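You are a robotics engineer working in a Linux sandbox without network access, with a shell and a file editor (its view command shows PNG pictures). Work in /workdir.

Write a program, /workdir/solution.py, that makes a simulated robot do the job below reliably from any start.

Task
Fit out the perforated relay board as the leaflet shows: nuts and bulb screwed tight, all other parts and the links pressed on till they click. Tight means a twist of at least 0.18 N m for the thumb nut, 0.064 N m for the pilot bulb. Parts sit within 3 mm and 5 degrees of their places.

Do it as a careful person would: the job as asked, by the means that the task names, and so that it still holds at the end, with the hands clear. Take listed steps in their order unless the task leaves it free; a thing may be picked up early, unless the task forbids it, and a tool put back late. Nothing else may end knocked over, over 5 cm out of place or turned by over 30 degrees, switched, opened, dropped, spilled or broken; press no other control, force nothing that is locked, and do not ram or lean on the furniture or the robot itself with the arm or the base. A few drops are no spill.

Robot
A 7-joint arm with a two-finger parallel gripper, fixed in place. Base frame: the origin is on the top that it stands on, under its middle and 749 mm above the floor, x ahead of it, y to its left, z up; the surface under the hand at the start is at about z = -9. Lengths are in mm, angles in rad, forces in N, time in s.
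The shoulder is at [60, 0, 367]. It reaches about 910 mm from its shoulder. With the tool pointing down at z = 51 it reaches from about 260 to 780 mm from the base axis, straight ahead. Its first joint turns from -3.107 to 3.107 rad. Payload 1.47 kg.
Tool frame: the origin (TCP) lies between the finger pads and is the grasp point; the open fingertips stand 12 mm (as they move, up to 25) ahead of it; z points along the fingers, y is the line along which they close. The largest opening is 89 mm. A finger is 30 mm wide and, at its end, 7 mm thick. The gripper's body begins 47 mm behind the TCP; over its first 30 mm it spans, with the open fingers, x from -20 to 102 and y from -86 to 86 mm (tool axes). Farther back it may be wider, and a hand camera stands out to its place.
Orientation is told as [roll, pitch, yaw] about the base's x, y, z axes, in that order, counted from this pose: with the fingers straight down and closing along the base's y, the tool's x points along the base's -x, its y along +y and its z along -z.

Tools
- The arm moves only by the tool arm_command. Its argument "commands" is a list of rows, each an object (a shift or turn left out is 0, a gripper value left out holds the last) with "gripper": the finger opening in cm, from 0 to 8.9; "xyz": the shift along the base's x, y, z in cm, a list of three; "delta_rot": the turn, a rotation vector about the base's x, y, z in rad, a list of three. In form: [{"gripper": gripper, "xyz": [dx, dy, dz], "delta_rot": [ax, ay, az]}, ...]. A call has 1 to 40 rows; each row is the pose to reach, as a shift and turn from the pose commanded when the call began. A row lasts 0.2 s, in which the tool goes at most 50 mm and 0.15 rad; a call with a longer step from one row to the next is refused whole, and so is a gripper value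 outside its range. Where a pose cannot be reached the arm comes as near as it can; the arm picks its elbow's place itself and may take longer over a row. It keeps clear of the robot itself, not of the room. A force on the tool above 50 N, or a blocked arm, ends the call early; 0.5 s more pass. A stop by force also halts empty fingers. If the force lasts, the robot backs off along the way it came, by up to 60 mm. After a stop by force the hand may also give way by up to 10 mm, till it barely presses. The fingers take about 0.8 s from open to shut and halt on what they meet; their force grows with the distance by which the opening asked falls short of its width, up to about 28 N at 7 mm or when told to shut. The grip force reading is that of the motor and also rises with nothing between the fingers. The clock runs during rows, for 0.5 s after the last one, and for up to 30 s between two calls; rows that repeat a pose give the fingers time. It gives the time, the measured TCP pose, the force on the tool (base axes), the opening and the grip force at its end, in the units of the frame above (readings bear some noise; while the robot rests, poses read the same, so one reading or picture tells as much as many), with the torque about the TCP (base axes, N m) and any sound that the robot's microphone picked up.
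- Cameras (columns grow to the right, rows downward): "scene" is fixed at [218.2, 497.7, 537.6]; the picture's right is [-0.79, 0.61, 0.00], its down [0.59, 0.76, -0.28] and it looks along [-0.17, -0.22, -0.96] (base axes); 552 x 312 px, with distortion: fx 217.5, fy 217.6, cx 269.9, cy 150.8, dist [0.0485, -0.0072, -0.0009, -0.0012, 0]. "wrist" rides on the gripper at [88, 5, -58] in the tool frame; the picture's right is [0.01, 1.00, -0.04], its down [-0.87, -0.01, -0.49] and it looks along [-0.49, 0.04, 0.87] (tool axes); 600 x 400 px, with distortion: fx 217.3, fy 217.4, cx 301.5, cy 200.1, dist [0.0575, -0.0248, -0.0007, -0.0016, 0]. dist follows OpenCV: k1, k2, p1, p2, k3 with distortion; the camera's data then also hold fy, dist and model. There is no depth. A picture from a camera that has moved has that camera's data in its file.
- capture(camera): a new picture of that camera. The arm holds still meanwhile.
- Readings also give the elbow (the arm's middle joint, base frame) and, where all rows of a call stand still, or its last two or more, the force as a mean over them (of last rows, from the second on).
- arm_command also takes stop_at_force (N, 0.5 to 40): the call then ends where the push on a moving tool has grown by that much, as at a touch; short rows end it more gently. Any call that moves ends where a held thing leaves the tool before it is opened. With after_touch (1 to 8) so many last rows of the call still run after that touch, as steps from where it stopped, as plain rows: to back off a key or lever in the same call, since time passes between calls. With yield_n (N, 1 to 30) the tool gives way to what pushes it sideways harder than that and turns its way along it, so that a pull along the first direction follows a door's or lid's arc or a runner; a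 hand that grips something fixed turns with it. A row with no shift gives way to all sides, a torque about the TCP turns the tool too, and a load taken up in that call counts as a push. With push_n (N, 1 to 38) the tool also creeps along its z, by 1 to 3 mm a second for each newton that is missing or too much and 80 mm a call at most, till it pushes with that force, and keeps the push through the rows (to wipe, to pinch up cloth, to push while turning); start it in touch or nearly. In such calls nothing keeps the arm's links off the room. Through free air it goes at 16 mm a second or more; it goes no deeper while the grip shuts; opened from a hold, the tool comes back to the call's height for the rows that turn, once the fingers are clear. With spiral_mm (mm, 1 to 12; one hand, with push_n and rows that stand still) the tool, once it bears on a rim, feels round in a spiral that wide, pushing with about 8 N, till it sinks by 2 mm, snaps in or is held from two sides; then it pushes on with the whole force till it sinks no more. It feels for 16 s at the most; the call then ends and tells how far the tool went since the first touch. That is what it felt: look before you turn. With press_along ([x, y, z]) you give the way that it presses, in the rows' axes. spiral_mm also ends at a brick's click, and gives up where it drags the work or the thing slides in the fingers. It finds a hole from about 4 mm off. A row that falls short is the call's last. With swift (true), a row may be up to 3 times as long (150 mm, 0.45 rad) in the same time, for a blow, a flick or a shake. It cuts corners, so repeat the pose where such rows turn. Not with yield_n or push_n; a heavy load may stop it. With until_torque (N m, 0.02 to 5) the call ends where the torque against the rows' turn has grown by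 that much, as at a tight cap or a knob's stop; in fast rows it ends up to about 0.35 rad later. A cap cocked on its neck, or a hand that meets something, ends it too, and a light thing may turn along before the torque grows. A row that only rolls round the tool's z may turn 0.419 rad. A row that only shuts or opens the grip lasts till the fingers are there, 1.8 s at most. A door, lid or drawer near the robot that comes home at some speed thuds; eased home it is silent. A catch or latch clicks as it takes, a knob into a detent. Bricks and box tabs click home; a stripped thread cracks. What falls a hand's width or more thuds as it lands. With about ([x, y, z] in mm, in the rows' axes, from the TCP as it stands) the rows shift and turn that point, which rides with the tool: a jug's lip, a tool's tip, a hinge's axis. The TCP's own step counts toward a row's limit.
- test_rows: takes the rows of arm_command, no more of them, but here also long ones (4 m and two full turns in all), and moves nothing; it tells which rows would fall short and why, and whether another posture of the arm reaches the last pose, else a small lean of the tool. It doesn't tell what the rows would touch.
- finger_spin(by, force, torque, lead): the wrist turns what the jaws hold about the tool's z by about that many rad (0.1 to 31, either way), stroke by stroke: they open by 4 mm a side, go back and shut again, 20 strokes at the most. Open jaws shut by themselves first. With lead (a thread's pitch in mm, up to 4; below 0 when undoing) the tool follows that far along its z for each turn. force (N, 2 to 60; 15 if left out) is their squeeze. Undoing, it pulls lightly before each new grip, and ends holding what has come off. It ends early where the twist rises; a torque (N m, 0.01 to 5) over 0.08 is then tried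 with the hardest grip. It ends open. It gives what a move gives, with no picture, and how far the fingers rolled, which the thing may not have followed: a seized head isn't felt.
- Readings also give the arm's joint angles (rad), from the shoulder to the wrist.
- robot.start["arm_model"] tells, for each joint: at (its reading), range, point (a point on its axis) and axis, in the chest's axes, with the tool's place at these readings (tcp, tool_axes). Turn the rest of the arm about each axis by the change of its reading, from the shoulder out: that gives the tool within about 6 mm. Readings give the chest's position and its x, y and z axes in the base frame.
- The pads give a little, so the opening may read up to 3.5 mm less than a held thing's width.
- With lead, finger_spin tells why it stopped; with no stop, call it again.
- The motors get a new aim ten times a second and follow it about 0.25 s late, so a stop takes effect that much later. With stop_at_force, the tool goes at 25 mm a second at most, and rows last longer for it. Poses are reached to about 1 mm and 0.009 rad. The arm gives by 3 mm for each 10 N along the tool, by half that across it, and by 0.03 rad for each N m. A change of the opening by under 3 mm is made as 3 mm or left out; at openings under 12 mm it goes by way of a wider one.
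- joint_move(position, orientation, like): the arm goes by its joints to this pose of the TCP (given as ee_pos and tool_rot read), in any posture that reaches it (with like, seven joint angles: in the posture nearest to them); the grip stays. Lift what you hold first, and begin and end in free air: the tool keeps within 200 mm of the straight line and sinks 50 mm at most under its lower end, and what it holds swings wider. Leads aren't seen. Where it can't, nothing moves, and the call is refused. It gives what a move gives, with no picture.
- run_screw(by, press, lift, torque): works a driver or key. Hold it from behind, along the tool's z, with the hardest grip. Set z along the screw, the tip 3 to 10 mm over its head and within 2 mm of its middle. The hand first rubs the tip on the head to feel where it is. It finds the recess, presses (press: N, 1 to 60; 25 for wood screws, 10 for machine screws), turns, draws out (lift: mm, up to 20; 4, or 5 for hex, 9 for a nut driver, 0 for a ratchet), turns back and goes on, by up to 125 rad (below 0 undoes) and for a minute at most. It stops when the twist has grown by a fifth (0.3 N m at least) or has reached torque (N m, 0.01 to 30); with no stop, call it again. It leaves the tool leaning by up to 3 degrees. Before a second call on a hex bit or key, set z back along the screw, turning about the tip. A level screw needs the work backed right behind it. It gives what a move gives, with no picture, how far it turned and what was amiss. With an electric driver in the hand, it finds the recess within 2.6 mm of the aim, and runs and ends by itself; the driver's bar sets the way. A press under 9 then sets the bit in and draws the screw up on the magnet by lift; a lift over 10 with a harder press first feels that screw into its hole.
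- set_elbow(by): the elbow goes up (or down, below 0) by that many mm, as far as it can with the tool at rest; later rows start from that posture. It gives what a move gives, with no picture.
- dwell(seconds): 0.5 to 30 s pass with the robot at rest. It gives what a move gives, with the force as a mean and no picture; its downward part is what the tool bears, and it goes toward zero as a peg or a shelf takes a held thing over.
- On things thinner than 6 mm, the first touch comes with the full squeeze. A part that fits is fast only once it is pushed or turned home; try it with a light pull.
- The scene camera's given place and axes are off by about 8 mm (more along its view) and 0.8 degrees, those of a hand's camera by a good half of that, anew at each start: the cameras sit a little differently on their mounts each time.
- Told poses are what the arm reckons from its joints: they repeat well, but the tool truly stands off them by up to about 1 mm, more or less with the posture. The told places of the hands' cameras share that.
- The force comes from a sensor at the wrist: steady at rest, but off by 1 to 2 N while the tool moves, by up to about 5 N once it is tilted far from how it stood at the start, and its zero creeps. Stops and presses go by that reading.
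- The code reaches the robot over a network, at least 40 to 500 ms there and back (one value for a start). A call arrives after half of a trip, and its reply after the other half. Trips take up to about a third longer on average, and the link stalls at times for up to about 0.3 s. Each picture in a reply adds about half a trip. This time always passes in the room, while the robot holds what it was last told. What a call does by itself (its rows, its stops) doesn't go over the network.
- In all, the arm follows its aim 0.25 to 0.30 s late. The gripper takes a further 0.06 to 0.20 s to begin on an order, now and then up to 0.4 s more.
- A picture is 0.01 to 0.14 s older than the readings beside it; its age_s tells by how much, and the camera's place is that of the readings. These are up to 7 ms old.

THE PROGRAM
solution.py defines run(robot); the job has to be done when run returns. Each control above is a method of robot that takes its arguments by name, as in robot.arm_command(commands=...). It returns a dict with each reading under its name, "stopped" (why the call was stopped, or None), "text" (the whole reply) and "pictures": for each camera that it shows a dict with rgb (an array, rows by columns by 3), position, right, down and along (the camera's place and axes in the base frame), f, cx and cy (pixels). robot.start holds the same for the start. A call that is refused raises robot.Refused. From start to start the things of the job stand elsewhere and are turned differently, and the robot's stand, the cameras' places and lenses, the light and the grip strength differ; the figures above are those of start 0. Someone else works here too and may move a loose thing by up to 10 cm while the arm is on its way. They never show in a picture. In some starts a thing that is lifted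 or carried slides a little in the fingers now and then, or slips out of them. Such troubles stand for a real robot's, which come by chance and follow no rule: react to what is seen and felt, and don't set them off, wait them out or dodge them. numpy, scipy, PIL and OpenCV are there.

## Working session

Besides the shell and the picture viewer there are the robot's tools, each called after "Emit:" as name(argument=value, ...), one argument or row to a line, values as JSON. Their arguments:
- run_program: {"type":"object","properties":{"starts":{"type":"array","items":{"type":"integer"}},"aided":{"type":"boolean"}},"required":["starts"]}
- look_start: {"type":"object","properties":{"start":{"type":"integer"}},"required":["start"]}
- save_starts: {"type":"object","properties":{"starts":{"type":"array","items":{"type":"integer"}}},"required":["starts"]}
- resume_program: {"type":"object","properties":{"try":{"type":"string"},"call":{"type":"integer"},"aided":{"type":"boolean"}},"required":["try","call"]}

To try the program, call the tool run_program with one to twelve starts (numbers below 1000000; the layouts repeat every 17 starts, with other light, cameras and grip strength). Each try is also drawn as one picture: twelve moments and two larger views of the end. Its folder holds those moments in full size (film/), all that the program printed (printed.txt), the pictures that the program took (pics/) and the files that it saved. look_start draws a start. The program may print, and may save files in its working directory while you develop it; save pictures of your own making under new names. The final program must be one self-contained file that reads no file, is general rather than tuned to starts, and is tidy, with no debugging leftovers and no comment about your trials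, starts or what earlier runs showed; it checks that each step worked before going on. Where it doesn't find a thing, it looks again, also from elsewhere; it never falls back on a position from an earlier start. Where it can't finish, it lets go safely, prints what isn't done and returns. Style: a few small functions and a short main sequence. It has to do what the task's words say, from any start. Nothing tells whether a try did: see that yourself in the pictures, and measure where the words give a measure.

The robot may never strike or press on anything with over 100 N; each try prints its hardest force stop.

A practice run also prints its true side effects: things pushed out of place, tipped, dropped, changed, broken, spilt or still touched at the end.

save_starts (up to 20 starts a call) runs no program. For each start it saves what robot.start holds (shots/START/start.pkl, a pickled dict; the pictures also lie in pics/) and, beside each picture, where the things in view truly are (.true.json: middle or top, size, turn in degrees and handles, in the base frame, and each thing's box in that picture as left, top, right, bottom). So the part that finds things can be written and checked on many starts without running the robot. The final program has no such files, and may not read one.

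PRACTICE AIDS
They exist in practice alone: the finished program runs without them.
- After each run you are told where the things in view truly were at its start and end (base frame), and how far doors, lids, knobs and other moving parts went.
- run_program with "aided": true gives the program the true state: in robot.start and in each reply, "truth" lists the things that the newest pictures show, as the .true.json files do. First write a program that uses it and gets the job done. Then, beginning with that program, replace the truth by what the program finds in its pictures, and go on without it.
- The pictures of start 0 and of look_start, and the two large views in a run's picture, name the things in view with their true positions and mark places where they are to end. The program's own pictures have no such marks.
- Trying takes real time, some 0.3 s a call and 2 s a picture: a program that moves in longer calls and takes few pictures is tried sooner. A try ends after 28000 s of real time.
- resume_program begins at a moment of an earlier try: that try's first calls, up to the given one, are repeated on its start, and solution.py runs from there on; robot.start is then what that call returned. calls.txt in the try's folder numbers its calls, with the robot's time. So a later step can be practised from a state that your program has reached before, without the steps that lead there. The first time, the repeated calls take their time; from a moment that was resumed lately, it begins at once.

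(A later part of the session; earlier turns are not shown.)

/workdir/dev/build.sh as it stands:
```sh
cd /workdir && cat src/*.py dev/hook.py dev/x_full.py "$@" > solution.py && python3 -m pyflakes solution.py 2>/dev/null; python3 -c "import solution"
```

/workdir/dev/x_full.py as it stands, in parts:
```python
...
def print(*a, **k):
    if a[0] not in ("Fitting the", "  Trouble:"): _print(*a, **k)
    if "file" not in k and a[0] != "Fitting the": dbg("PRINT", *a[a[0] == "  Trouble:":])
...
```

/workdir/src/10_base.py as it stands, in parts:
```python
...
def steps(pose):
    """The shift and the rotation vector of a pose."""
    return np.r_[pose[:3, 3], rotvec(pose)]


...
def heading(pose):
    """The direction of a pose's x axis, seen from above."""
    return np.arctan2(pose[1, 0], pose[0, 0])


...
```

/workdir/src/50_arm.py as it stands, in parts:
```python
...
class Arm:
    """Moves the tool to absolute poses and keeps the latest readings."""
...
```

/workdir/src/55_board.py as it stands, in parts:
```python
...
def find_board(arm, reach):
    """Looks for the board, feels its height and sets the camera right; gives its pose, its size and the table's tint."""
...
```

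Emit:
run_program(
  starts=[1000,1001,1002,1003,1004,1005,1006,1007,1008,1009],
)

```text
start 1000: the program ran to its end; ended at 2212 s after 1063 calls; force stops 0; side effects: none; picture: runs/029_start1000/film.png
truly, at the start (base frame, mm): mounting rail middle [343.0, -226.0, 14.0], turned 7.0 degrees; thumb nut middle [277.0, -309.0, 4.0], turned -107.0 degrees; thumb nut middle [210.0, -287.0, 4.0], turned -64.0 degrees; grey overload relay middle [436.0, 217.0, 36.0], turned -85.0 degrees; red dial cover middle [475.0, 258.0, 1.0], turned -101.0 degrees; red terminal link middle [247.0, 263.0, 21.0], turned -91.0 degrees; blue overload relay middle [431.0, 297.0, 36.0], turned -79.0 degrees; white dial cover middle [421.0, 360.0, 1.0], turned -127.0 degrees; grey terminal block middle [343.0, -287.0, 17.0], turned -85.0 degrees; blue terminal block middle [235.0, -421.0, 17.0], turned -53.0 degrees; green terminal block middle [156.0, -305.0, 17.0], turned -101.0 degrees; safety breaker middle [329.0, 361.0, 12.0], turned -17.0 degrees; surface switch middle [310.0, 258.0, 6.0], turned -67.0 degrees; fuse base middle [478.0, -335.0, 5.0], turned -173.0 degrees; fuse carrier middle [392.0, -407.0, 18.0], turned -91.0 degrees; batten lampholder middle [326.0, 171.0, 11.0], turned -90.0 degrees
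truly, at the end (base frame, mm): mounting rail middle [370.0, -22.0, 17.0], turned -91.0 degrees; thumb nut middle [373.0, 106.0, 21.0], turned 106.0 degrees; grey overload relay middle [379.0, 58.0, 52.0], turned -91.0 degrees; red dial cover middle [383.0, 70.0, 93.0], turned -129.0 degrees; blue terminal link middle [367.0, 58.0, 98.0], turned -90.0 degrees; red terminal link middle [349.0, 65.0, 61.0], turned -91.0 degrees; blue overload relay middle [378.0, -9.0, 52.0], turned -91.0 degrees; white dial cover middle [381.0, 3.0, 93.0], turned -179.0 degrees; yellow terminal link middle [365.0, -9.0, 97.0], turned -90.0 degrees; green terminal link middle [347.0, -16.0, 60.0], turned -91.0 degrees; grey terminal block middle [369.0, -60.0, 33.0], turned -91.0 degrees; blue terminal block middle [369.0, -88.0, 33.0], turned -91.0 degrees; safety breaker middle [263.0, 24.0, 27.0], turned -92.0 degrees; surface switch middle [261.0, -48.0, 21.0], turned -91.0 degrees; fuse base middle [264.0, 92.0, 21.0], turned -91.0 degrees; fuse carrier middle [264.0, 93.0, 34.0], turned 89.0 degrees
Fitting the rail
Fitting the left nut
Fitting the right nut
Fitting the grey relay
Fitting the blue relay
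Fitting the grey block
Fitting the blue block
Fitting the green block
Fitting the red cover
Fitting the white cover
Fitting the blue link
Fitting the yellow link
Fitting the red link
Fitting the green link
Fitting the fuse base
Fitting the breaker
Fitting the switch
Fitting the lampholder
Fitting the bulb
Fitting the fuse carrier
All parts are fitted.

start 1001: the program ran to its end; ended at 2051 s after 1058 calls; force stops 0; side effects: none; picture: runs/029_start1001/film.png
truly, at the start (base frame, mm): mounting rail middle [325.0, 31.0, 13.0], turned -8.0 degrees; thumb nut middle [189.0, 3.0, 3.0], turned -129.0 degrees; thumb nut middle [336.0, -68.0, 3.0], turned -115.0 degrees; grey overload relay middle [463.0, 454.0, 36.0], turned -79.0 degrees; red dial cover middle [334.0, 546.0, -1.0], turned -124.0 degrees; blue terminal link middle [296.0, 611.0, 21.0], turned -98.0 degrees; red terminal link middle [281.0, 499.0, 21.0], turned -98.0 degrees; blue overload relay middle [480.0, 540.0, 36.0], turned -96.0 degrees; white dial cover middle [554.0, 554.0, -1.0], turned -103.0 degrees; yellow terminal link middle [291.0, 574.0, 21.0], turned -98.0 degrees; green terminal link middle [286.0, 536.0, 21.0], turned -98.0 degrees; blue terminal block middle [292.0, -96.0, 16.0], turned -97.0 degrees; green terminal block middle [290.0, -40.0, 16.0], turned -117.0 degrees; safety breaker middle [347.0, 435.0, 11.0], turned -112.0 degrees; surface switch middle [380.0, 499.0, 5.0], turned -106.0 degrees; fuse base middle [370.0, 639.0, 4.0], turned -107.0 degrees
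truly, at the end (base frame, mm): mounting rail middle [380.0, 241.0, 17.0], turned -97.0 degrees; thumb nut middle [398.0, 374.0, 20.0], turned -127.0 degrees; thumb nut middle [362.0, 107.0, 20.0], turned -107.0 degrees; grey overload relay middle [398.0, 323.0, 53.0], turned -97.0 degrees; red dial cover middle [404.0, 335.0, 96.0], turned 161.0 degrees; blue terminal link middle [386.0, 325.0, 101.0], turned -97.0 degrees; red terminal link middle [368.0, 335.0, 62.0], turned -96.0 degrees; blue overload relay middle [389.0, 254.0, 53.0], turned -97.0 degrees; white dial cover middle [395.0, 266.0, 96.0], turned -135.0 degrees; yellow terminal link middle [376.0, 255.0, 101.0], turned -97.0 degrees; green terminal link middle [357.0, 250.0, 62.0], turned -97.0 degrees; grey terminal block middle [374.0, 201.0, 33.0], turned 83.0 degrees; blue terminal block middle [371.0, 172.0, 33.0], turned 83.0 degrees; green terminal block middle [367.0, 142.0, 33.0], turned -97.0 degrees; safety breaker middle [273.0, 301.0, 27.0], turned -98.0 degrees; surface switch middle [263.0, 225.0, 21.0], turned -97.0 degrees
Fitting the rail
Fitting the left nut
Fitting the right nut
Fitting the grey relay
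Fitting the blue relay
Fitting the grey block
Fitting the blue block
Fitting the green block
Fitting the red cover
Fitting the white cover
Fitting the blue link
Fitting the yellow link
Fitting the red link
Fitting the green link
Fitting the fuse base
Fitting the breaker
Fitting the switch
Fitting the lampholder
Fitting the bulb
Fitting the fuse carrier
All parts are fitted.

start 1002: the program ran to its end; ended at 2072 s after 1072 calls; force stops 0; side effects: none; picture: runs/029_start1002/film.png
truly, at the start (base frame, mm): mounting rail middle [306.0, -441.0, 9.0], turned -7.0 degrees; thumb nut middle [97.0, -395.0, 0.0], turned -134.0 degrees; thumb nut middle [300.0, -617.0, 0.0], turned -115.0 degrees; grey overload relay middle [434.0, -21.0, 35.0], turned -93.0 degrees; red dial cover middle [414.0, 181.0, -4.0], turned -71.0 degrees; blue overload relay middle [469.0, 95.0, 35.0], turned -66.0 degrees; white dial cover middle [532.0, 81.0, -4.0], turned -104.0 degrees; grey terminal block middle [301.0, -503.0, 14.0], turned -115.0 degrees; blue terminal block middle [236.0, -613.0, 14.0], turned -64.0 degrees; green terminal block middle [302.0, -561.0, 14.0], turned -111.0 degrees; safety breaker middle [469.0, -532.0, 9.0], turned 23.0 degrees; surface switch middle [326.0, 92.0, 2.0], turned -115.0 degrees; fuse base middle [320.0, 166.0, 1.0], turned -104.0 degrees; fuse carrier middle [370.0, -612.0, 15.0], turned -92.0 degrees; batten lampholder middle [339.0, -15.0, 7.0], turned -75.0 degrees; pilot bulb middle [427.0, -614.0, 26.0], turned -92.0 degrees
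truly, at the end (base frame, mm): mounting rail middle [362.0, -226.0, 14.0], turned -92.0 degrees; thumb nut middle [368.0, -84.0, 18.0], turned 18.0 degrees; thumb nut middle [357.0, -368.0, 18.0], turned -30.0 degrees; grey overload relay middle [374.0, -138.0, 53.0], turned -92.0 degrees; red dial cover middle [378.0, -124.0, 98.0], turned -103.0 degrees; blue terminal link middle [360.0, -138.0, 103.0], turned -92.0 degrees; red terminal link middle [340.0, -129.0, 62.0], turned -92.0 degrees; blue overload relay middle [371.0, -212.0, 53.0], turned -92.0 degrees; white dial cover middle [375.0, -198.0, 98.0], turned -123.0 degrees; yellow terminal link middle [357.0, -211.0, 103.0], turned 88.0 degrees; green terminal link middle [337.0, -219.0, 62.0], turned -92.0 degrees; grey terminal block middle [361.0, -269.0, 32.0], turned -91.0 degrees; blue terminal block middle [360.0, -300.0, 32.0], turned -92.0 degrees; green terminal block middle [359.0, -332.0, 32.0], turned -92.0 degrees; safety breaker middle [244.0, -173.0, 26.0], turned -92.0 degrees; surface switch middle [241.0, -253.0, 19.0], turned -92.0 degrees
Fitting the rail
Fitting the left nut
Fitting the right nut
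Fitting the grey relay
Fitting the blue relay
Fitting the grey block
Fitting the blue block
Fitting the green block
Fitting the red cover
Fitting the white cover
Fitting the blue link
Fitting the yellow link
Fitting the red link
Fitting the green link
Fitting the fuse base
Fitting the breaker
Fitting the switch
Fitting the lampholder
Fitting the bulb
Fitting the fuse carrier
All parts are fitted.

start 1003: the program ran to its end; ended at 2501 s after 1088 calls; force stops 0; side effects: none; picture: runs/029_start1003/film.png
truly, at the start (base frame, mm): mounting rail middle [355.0, 71.0, 10.0], turned 31.0 degrees; thumb nut middle [190.0, -78.0, 1.0], turned -41.0 degrees; thumb nut middle [321.0, -63.0, 1.0], turned -89.0 degrees; grey overload relay middle [151.0, 584.0, 35.0], turned 131.0 degrees; red dial cover middle [259.0, 592.0, -3.0], turned -76.0 degrees; blue terminal link middle [-32.0, 507.0, 19.0], turned -59.0 degrees; red terminal link middle [8.0, 440.0, 19.0], turned -59.0 degrees; blue overload relay middle [207.0, 536.0, 35.0], turned 108.0 degrees; white dial cover middle [77.0, 656.0, -3.0], turned -45.0 degrees; yellow terminal link middle [-12.0, 474.0, 19.0], turned -59.0 degrees; green terminal link middle [29.0, 407.0, 19.0], turned -59.0 degrees; grey terminal block middle [353.0, 13.0, 14.0], turned -40.0 degrees; blue terminal block middle [426.0, -126.0, 14.0], turned -46.0 degrees; green terminal block middle [409.0, -53.0, 14.0], turned -56.0 degrees; safety breaker middle [106.0, 432.0, 9.0], turned -50.0 degrees; surface switch middle [67.0, 490.0, 3.0], turned -60.0 degrees
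truly, at the end (base frame, mm): mounting rail middle [268.0, 269.0, 15.0], turned -59.0 degrees; thumb nut middle [196.0, 389.0, 19.0], turned 137.0 degrees; thumb nut middle [340.0, 151.0, 19.0], turned 44.0 degrees; grey overload relay middle [230.0, 348.0, 53.0], turned -58.0 degrees; red dial cover middle [226.0, 361.0, 97.0], turned -161.0 degrees; blue terminal link middle [218.0, 341.0, 102.0], turned -58.0 degrees; red terminal link middle [197.0, 337.0, 62.0], turned -58.0 degrees; blue overload relay middle [268.0, 286.0, 53.0], turned -59.0 degrees; white dial cover middle [264.0, 299.0, 97.0], turned -103.0 degrees; yellow terminal link middle [256.0, 279.0, 102.0], turned -59.0 degrees; green terminal link middle [243.0, 262.0, 62.0], turned -59.0 degrees; grey terminal block middle [290.0, 234.0, 32.0], turned 122.0 degrees; blue terminal block middle [306.0, 208.0, 32.0], turned -58.0 degrees; green terminal block middle [322.0, 181.0, 32.0], turned 121.0 degrees; safety breaker middle [143.0, 249.0, 26.0], turned -59.0 degrees; surface switch middle [183.0, 182.0, 19.0], turned -59.0 degrees
Fitting the rail
Fitting the left nut
Fitting the right nut
Fitting the grey relay
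Fitting the blue relay
Fitting the grey block
Fitting the blue block
Fitting the green block
Fitting the red cover
Fitting the white cover
Fitting the blue link
Fitting the yellow link
Fitting the red link
Fitting the green link
Fitting the fuse base
Fitting the breaker
Fitting the switch
Fitting the lampholder
Fitting the bulb
Fitting the fuse carrier
All parts are fitted.

start 1004: the program ran to its end; ended at 2173 s after 1108 calls; force stops 0; side effects: none; picture: runs/029_start1004/film.png
truly, at the start (base frame, mm): mounting rail middle [484.0, 52.0, 14.0], turned 64.0 degrees; thumb nut middle [349.0, -111.0, 8.0], turned 5.0 degrees; thumb nut middle [495.0, -118.0, 8.0], turned -62.0 degrees; grey overload relay middle [199.0, 419.0, 43.0], turned -38.0 degrees; blue overload relay middle [128.0, 486.0, 43.0], turned -50.0 degrees; grey terminal block middle [540.0, 29.0, 22.0], turned -26.0 degrees; blue terminal block middle [578.0, 23.0, 22.0], turned -20.0 degrees; green terminal block middle [625.0, -93.0, 22.0], turned -21.0 degrees; safety breaker middle [148.0, 310.0, 17.0], turned -41.0 degrees; surface switch middle [72.0, 388.0, 10.0], turned -57.0 degrees; fuse base middle [21.0, 438.0, 9.0], turned -52.0 degrees; fuse carrier middle [647.0, 3.0, 23.0], turned -39.0 degrees; batten lampholder middle [622.0, 89.0, 15.0], turned -1.0 degrees; pilot bulb middle [683.0, 47.0, 34.0], turned -39.0 degrees; relay board leaflet middle [479.0, 417.0, 136.0], turned -40.0 degrees
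truly, at the end (base frame, mm): mounting rail middle [332.0, 226.0, 22.0], turned -38.0 degrees; thumb nut middle [221.0, 314.0, 26.0], turned -47.0 degrees; thumb nut middle [444.0, 137.0, 26.0], turned -171.0 degrees; grey overload relay middle [268.0, 288.0, 61.0], turned -38.0 degrees; red dial cover middle [260.0, 299.0, 107.0], turned -102.0 degrees; blue terminal link middle [260.0, 277.0, 112.0], turned -38.0 degrees; red terminal link middle [241.0, 266.0, 70.0], turned -38.0 degrees; blue overload relay middle [326.0, 241.0, 61.0], turned -38.0 degrees; white dial cover middle [317.0, 253.0, 107.0], turned -59.0 degrees; yellow terminal link middle [317.0, 231.0, 112.0], turned -38.0 degrees; green terminal link middle [311.0, 210.0, 70.0], turned 142.0 degrees; grey terminal block middle [365.0, 200.0, 40.0], turned -38.0 degrees; blue terminal block middle [390.0, 180.0, 40.0], turned -37.0 degrees; green terminal block middle [415.0, 160.0, 40.0], turned -38.0 degrees; safety breaker middle [220.0, 162.0, 34.0], turned -39.0 degrees; surface switch middle [282.0, 112.0, 27.0], turned -39.0 degrees
Fitting the rail
Fitting the left nut
Fitting the right nut
Fitting the grey relay
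Fitting the blue relay
Fitting the grey block
Fitting the blue block
  Trouble: it has slipped out of the fingers
Fitting the blue block
Fitting the green block
Fitting the red cover
  Trouble: it has slipped out of the fingers
Fitting the red cover
Fitting the white cover
Fitting the blue link
Fitting the yellow link
Fitting the red link
Fitting the green link
Fitting the fuse base
Fitting the breaker
Fitting the switch
Fitting the lampholder
Fitting the bulb
Fitting the fuse carrier
All parts are fitted.

start 1005: the program ran to its end; ended at 2054 s after 1073 calls; force stops 0; side effects: none; picture: runs/029_start1005/film.png
truly, at the start (base frame, mm): mounting rail middle [345.0, -314.0, 10.0], turned -6.0 degrees; thumb nut middle [198.0, -375.0, 0.0], turned -61.0 degrees; thumb nut middle [353.0, 254.0, 0.0], turned -70.0 degrees; grey overload relay middle [457.0, 219.0, 34.0], turned 89.0 degrees; red dial cover middle [377.0, 309.0, -4.0], turned -88.0 degrees; blue terminal link middle [214.0, 220.0, 19.0], turned -88.0 degrees; red terminal link middle [216.0, 181.0, 19.0], turned -88.0 degrees; blue overload relay middle [443.0, 131.0, 34.0], turned 99.0 degrees; white dial cover middle [78.0, -405.0, -4.0], turned -126.0 degrees; yellow terminal link middle [213.0, 259.0, 19.0], turned -88.0 degrees; green terminal link middle [217.0, 142.0, 19.0], turned -88.0 degrees; grey terminal block middle [297.0, -388.0, 14.0], turned -55.0 degrees; blue terminal block middle [297.0, -510.0, 14.0], turned -48.0 degrees; green terminal block middle [339.0, -418.0, 14.0], turned -79.0 degrees; safety breaker middle [434.0, -396.0, 9.0], turned 4.0 degrees; surface switch middle [290.0, 204.0, 2.0], turned -79.0 degrees
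truly, at the end (base frame, mm): mounting rail middle [357.0, -95.0, 14.0], turned -88.0 degrees; thumb nut middle [353.0, 43.0, 18.0], turned 179.0 degrees; grey overload relay middle [363.0, -9.0, 52.0], turned -89.0 degrees; red dial cover middle [366.0, 5.0, 96.0], turned -139.0 degrees; blue terminal link middle [350.0, -9.0, 101.0], turned -89.0 degrees; red terminal link middle [330.0, -1.0, 61.0], turned -89.0 degrees; blue overload relay middle [365.0, -80.0, 52.0], turned -88.0 degrees; white dial cover middle [368.0, -67.0, 96.0], turned -43.0 degrees; yellow terminal link middle [352.0, -81.0, 101.0], turned -88.0 degrees; green terminal link middle [332.0, -89.0, 61.0], turned -88.0 degrees; grey terminal block middle [359.0, -136.0, 31.0], turned -88.0 degrees; blue terminal block middle [359.0, -166.0, 31.0], turned -88.0 degrees; green terminal block middle [360.0, -197.0, 31.0], turned -88.0 degrees; safety breaker middle [239.0, -52.0, 25.0], turned -88.0 degrees; surface switch middle [242.0, -130.0, 18.0], turned -88.0 degrees; fuse base middle [237.0, 22.0, 18.0], turned 92.0 degrees
Fitting the rail
Fitting the left nut
Fitting the right nut
Fitting the grey relay
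Fitting the blue relay
Fitting the grey block
Fitting the blue block
Fitting the green block
Fitting the red cover
Fitting the white cover
Fitting the blue link
  Trouble: it is not seen in its place
Fitting the yellow link
Fitting the red link
Fitting the green link
Fitting the fuse base
Fitting the breaker
Fitting the switch
Fitting the lampholder
Fitting the bulb
Fitting the fuse carrier
All parts are fitted.

start 1006: the program ran to its end; ended at 7217 s after 2929 calls; force stops 1, the hardest at 50 N; side effects: none; picture: runs/029_start1006/film.png
truly, at the start (base frame, mm): mounting rail middle [330.0, 91.0, 7.0], turned 36.0 degrees; thumb nut middle [273.0, -41.0, 1.0], turned -22.0 degrees; thumb nut middle [310.0, -85.0, 1.0], turned -73.0 degrees; grey overload relay middle [221.0, 589.0, 34.0], turned -66.0 degrees; red dial cover middle [129.0, 688.0, -3.0], turned -31.0 degrees; blue terminal link middle [-23.0, 524.0, 19.0], turned -60.0 degrees; red terminal link middle [15.0, 459.0, 19.0], turned -60.0 degrees; blue overload relay middle [221.0, 487.0, 34.0], turned -43.0 degrees; white dial cover middle [24.0, 520.0, -3.0], turned -53.0 degrees; yellow terminal link middle [-4.0, 492.0, 19.0], turned -60.0 degrees; green terminal link middle [34.0, 427.0, 19.0], turned -60.0 degrees; grey terminal block middle [364.0, 47.0, 14.0], turned -42.0 degrees; blue terminal block middle [435.0, -79.0, 14.0], turned 124.0 degrees; green terminal block middle [414.0, -34.0, 14.0], turned 94.0 degrees; safety breaker middle [128.0, 419.0, 9.0], turned -66.0 degrees; surface switch middle [70.0, 478.0, 3.0], turned -72.0 degrees
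truly, at the end (base frame, mm): mounting rail middle [269.0, 281.0, 14.0], turned -60.0 degrees; thumb nut middle [273.0, -41.0, 1.0], turned -22.0 degrees; grey overload relay middle [221.0, 589.0, 34.0], turned -66.0 degrees; red dial cover middle [129.0, 688.0, -3.0], turned -31.0 degrees; blue terminal link middle [-23.0, 524.0, 19.0], turned -60.0 degrees; blue overload relay middle [221.0, 487.0, 34.0], turned -43.0 degrees; green terminal link middle [34.0, 427.0, 19.0], turned -60.0 degrees; grey terminal block middle [364.0, 47.0, 14.0], turned -42.0 degrees; blue terminal block middle [435.0, -79.0, 14.0], turned 124.0 degrees; green terminal block middle [414.0, -34.0, 14.0], turned 94.0 degrees; surface switch middle [187.0, 199.0, 19.0], turned -60.0 degrees; fuse base middle [118.0, 315.0, 22.0], turned -60.0 degrees; fuse carrier middle [486.0, -38.0, 15.0], turned -60.0 degrees; batten lampholder middle [226.0, 131.0, 24.0], turned -59.0 degrees; pilot bulb middle [226.0, 131.0, 50.0], turned 103.0 degrees; relay board leaflet middle [484.0, 408.0, 131.0], turned -61.0 degrees
Fitting the rail
  Trouble: it does not go on
Fitting the rail
  Trouble: it does not go on
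Fitting the rail
  Trouble: it is not in the fingers as it should be
Fitting the rail
  Trouble: it is not in the fingers as it should be
Fitting the rail
Fitting the rail
  Trouble: it is not seen in its place
Fitting the rail
  Trouble: it has moved
Fitting the rail
  Trouble: it has moved
Fitting the rail
  Trouble: it has moved
Fitting the rail
  Trouble: it is not to be found
Fitting the fuse base
  Trouble: it does not go on
Fitting the fuse base
  Trouble: it does not go on
Fitting the fuse base
  Trouble: it is not seen in its place
Fitting the fuse base
  Trouble: it is not seen in its place
Fitting the fuse base
  Trouble: it does not go down
Fitting the fuse base
  Trouble: it does not go on
Fitting the fuse base
  Trouble: it is not seen in its place
Fitting the fuse base
  Trouble: it is not seen in its place
Fitting the fuse base
  Trouble: there is no way to hold it
Fitting the fuse base
  Trouble: there is no way to hold it
Fitting the breaker
  Trouble: it does not go on
Fitting the breaker
  Trouble: it does not go on
Fitting the breaker
  Trouble: it does not go on
Fitting the breaker
  Trouble: it does not go on
Fitting the breaker
  Trouble: it does not go on
Fitting the breaker
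  Trouble: it does not go on
Fitting the breaker
  Trouble: it does not go on
Fitting the breaker
  Trouble: it does not go on
Fitting the breaker
  Trouble: it does not go on
Fitting the breaker
  Trouble: it does not go on
Fitting the switch
Fitting the lampholder
Fitting the bulb
  Trouble: it is not seen in its place
Not done: rail, left nut, right nut, grey relay, blue relay, grey block, blue block, green block, red cover, white cover, blue link, yellow link, red link, green link, fuse base, breaker, fuse carrier

start 1007: the program ran to its end; ended at 2299 s after 1040 calls; force stops 0; side effects: none; picture: runs/029_start1007/film.png
truly, at the start (base frame, mm): mounting rail middle [375.0, -249.0, 17.0], turned 10.0 degrees; thumb nut middle [189.0, -226.0, 7.0], turned -76.0 degrees; grey overload relay middle [353.0, 180.0, 41.0], turned -85.0 degrees; red dial cover middle [404.0, 368.0, 3.0], turned -82.0 degrees; blue terminal link middle [173.0, 297.0, 25.0], turned -80.0 degrees; red terminal link middle [186.0, 222.0, 25.0], turned -80.0 degrees; blue overload relay middle [387.0, 284.0, 41.0], turned -101.0 degrees; white dial cover middle [332.0, 389.0, 3.0], turned -93.0 degrees; yellow terminal link middle [180.0, 259.0, 25.0], turned -80.0 degrees; green terminal link middle [193.0, 184.0, 25.0], turned -80.0 degrees; grey terminal block middle [342.0, -370.0, 20.0], turned 99.0 degrees; blue terminal block middle [330.0, -331.0, 20.0], turned 111.0 degrees; green terminal block middle [423.0, -448.0, 20.0], turned -118.0 degrees; safety breaker middle [253.0, 176.0, 15.0], turned -73.0 degrees; surface switch middle [439.0, -319.0, 9.0], turned -2.0 degrees; fuse base middle [190.0, 356.0, 8.0], turned -104.0 degrees
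truly, at the end (base frame, mm): mounting rail middle [365.0, -32.0, 21.0], turned -80.0 degrees; thumb nut middle [342.0, 101.0, 24.0], turned -6.0 degrees; grey overload relay middle [358.0, 52.0, 58.0], turned -80.0 degrees; red dial cover middle [360.0, 66.0, 101.0], turned -119.0 degrees; blue terminal link middle [346.0, 50.0, 106.0], turned -80.0 degrees; red terminal link middle [325.0, 55.0, 67.0], turned -79.0 degrees; blue overload relay middle [370.0, -17.0, 58.0], turned -81.0 degrees; white dial cover middle [371.0, -3.0, 101.0], turned -132.0 degrees; yellow terminal link middle [357.0, -19.0, 106.0], turned -81.0 degrees; green terminal link middle [340.0, -30.0, 66.0], turned -81.0 degrees; grey terminal block middle [371.0, -72.0, 37.0], turned 100.0 degrees; blue terminal block middle [377.0, -101.0, 37.0], turned 100.0 degrees; green terminal block middle [382.0, -131.0, 37.0], turned -80.0 degrees; safety breaker middle [244.0, -6.0, 32.0], turned -80.0 degrees; surface switch middle [257.0, -82.0, 25.0], turned -80.0 degrees; fuse base middle [232.0, 65.0, 25.0], turned 100.0 degrees
Fitting the rail
Fitting the left nut
Fitting the right nut
Fitting the grey relay
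Fitting the blue relay
Fitting the grey block
Fitting the blue block
Fitting the green block
Fitting the red cover
Fitting the white cover
Fitting the blue link
Fitting the yellow link
Fitting the red link
Fitting the green link
Fitting the fuse base
Fitting the breaker
Fitting the switch
Fitting the lampholder
Fitting the bulb
Fitting the fuse carrier
All parts are fitted.

start 1008: the program ran to its end; ended at 2243 s after 1094 calls; force stops 0; side effects: none; picture: runs/029_start1008/film.png
truly, at the start (base frame, mm): mounting rail middle [289.0, -512.0, 10.0], turned -3.0 degrees; thumb nut middle [91.0, -572.0, 0.0], turned -106.0 degrees; thumb nut middle [104.0, -639.0, 0.0], turned -81.0 degrees; grey overload relay middle [412.0, 17.0, 36.0], turned -62.0 degrees; red dial cover middle [393.0, 115.0, -3.0], turned -94.0 degrees; blue terminal link middle [212.0, 28.0, 20.0], turned -93.0 degrees; red terminal link middle [210.0, -13.0, 20.0], turned -93.0 degrees; blue overload relay middle [422.0, -72.0, 36.0], turned -83.0 degrees; white dial cover middle [486.0, 84.0, -3.0], turned -102.0 degrees; yellow terminal link middle [214.0, 68.0, 20.0], turned -93.0 degrees; green terminal link middle [208.0, -53.0, 20.0], turned -93.0 degrees; grey terminal block middle [276.0, -639.0, 15.0], turned 93.0 degrees; blue terminal block middle [159.0, -690.0, 15.0], turned 77.0 degrees; green terminal block middle [239.0, -594.0, 15.0], turned -78.0 degrees; safety breaker middle [354.0, -617.0, 10.0], turned 162.0 degrees; surface switch middle [291.0, 5.0, 3.0], turned -119.0 degrees
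truly, at the end (base frame, mm): mounting rail middle [330.0, -300.0, 15.0], turned -93.0 degrees; thumb nut middle [338.0, -156.0, 19.0], turned -180.0 degrees; thumb nut middle [323.0, -442.0, 19.0], turned 173.0 degrees; grey overload relay middle [343.0, -211.0, 54.0], turned -93.0 degrees; red dial cover middle [348.0, -197.0, 100.0], turned -113.0 degrees; blue terminal link middle [330.0, -210.0, 105.0], turned -93.0 degrees; red terminal link middle [310.0, -201.0, 64.0], turned 87.0 degrees; blue overload relay middle [339.0, -285.0, 54.0], turned -93.0 degrees; white dial cover middle [344.0, -271.0, 100.0], turned -122.0 degrees; yellow terminal link middle [325.0, -284.0, 105.0], turned -93.0 degrees; green terminal link middle [305.0, -292.0, 63.0], turned 87.0 degrees; grey terminal block middle [328.0, -342.0, 33.0], turned 88.0 degrees; blue terminal block middle [326.0, -374.0, 33.0], turned 88.0 degrees; green terminal block middle [325.0, -405.0, 33.0], turned -93.0 degrees; safety breaker middle [212.0, -244.0, 27.0], turned -93.0 degrees; surface switch middle [208.0, -324.0, 20.0], turned -93.0 degrees
Fitting the rail
Fitting the left nut
Fitting the right nut
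Fitting the grey relay
Fitting the blue relay
Fitting the grey block
Fitting the blue block
Fitting the green block
Fitting the red cover
Fitting the white cover
Fitting the blue link
Fitting the yellow link
Fitting the red link
Fitting the green link
Fitting the fuse base
Fitting the breaker
Fitting the switch
Fitting the lampholder
Fitting the bulb
Fitting the fuse carrier
All parts are fitted.

start 1009: the program ran to its end; ended at 2397 s after 1076 calls; force stops 0; side effects: none; picture: runs/029_start1009/film.png
truly, at the start (base frame, mm): mounting rail middle [283.0, -459.0, 14.0], turned -19.0 degrees; thumb nut middle [88.0, -408.0, 4.0], turned -118.0 degrees; thumb nut middle [134.0, -573.0, 4.0], turned -100.0 degrees; grey overload relay middle [444.0, 42.0, 37.0], turned 98.0 degrees; red dial cover middle [359.0, 142.0, 1.0], turned -117.0 degrees; blue terminal link middle [238.0, 125.0, 22.0], turned -97.0 degrees; red terminal link middle [230.0, 51.0, 22.0], turned -97.0 degrees; blue overload relay middle [420.0, -54.0, 37.0], turned 107.0 degrees; white dial cover middle [489.0, 105.0, 1.0], turned -116.0 degrees; yellow terminal link middle [234.0, 88.0, 22.0], turned -97.0 degrees; green terminal link middle [225.0, 15.0, 22.0], turned -97.0 degrees; grey terminal block middle [100.0, -496.0, 17.0], turned -101.0 degrees; blue terminal block middle [254.0, -518.0, 17.0], turned -133.0 degrees; green terminal block middle [187.0, -658.0, 17.0], turned -142.0 degrees; safety breaker middle [287.0, -31.0, 12.0], turned -86.0 degrees; surface switch middle [354.0, 66.0, 6.0], turned -103.0 degrees
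truly, at the end (base frame, mm): mounting rail middle [326.0, -244.0, 17.0], turned -97.0 degrees; thumb nut middle [341.0, -113.0, 21.0], turned 7.0 degrees; thumb nut middle [310.0, -374.0, 21.0], turned -12.0 degrees; grey overload relay middle [343.0, -164.0, 53.0], turned -97.0 degrees; red dial cover middle [349.0, -152.0, 95.0], turned -151.0 degrees; blue terminal link middle [331.0, -162.0, 100.0], turned -97.0 degrees; red terminal link middle [313.0, -153.0, 62.0], turned -97.0 degrees; blue overload relay middle [335.0, -232.0, 53.0], turned -97.0 degrees; white dial cover middle [340.0, -219.0, 95.0], turned -137.0 degrees; yellow terminal link middle [323.0, -230.0, 100.0], turned 82.0 degrees; green terminal link middle [303.0, -235.0, 62.0], turned 82.0 degrees; grey terminal block middle [321.0, -283.0, 33.0], turned -97.0 degrees; blue terminal block middle [318.0, -312.0, 33.0], turned -97.0 degrees; green terminal block middle [314.0, -341.0, 33.0], turned -97.0 degrees; safety breaker middle [221.0, -186.0, 28.0], turned -97.0 degrees; surface switch middle [212.0, -259.0, 22.0], turned -97.0 degrees
Fitting the rail
Fitting the left nut
Fitting the right nut
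Fitting the grey relay
Fitting the blue relay
Fitting the grey block
Fitting the blue block
Fitting the green block
Fitting the red cover
  Trouble: it has moved
Fitting the red cover
Fitting the white cover
Fitting the blue link
Fitting the yellow link
Fitting the red link
Fitting the green link
Fitting the fuse base
Fitting the breaker
Fitting the switch
Fitting the lampholder
Fitting the bulb
Fitting the fuse carrier
All parts are fitted.
```

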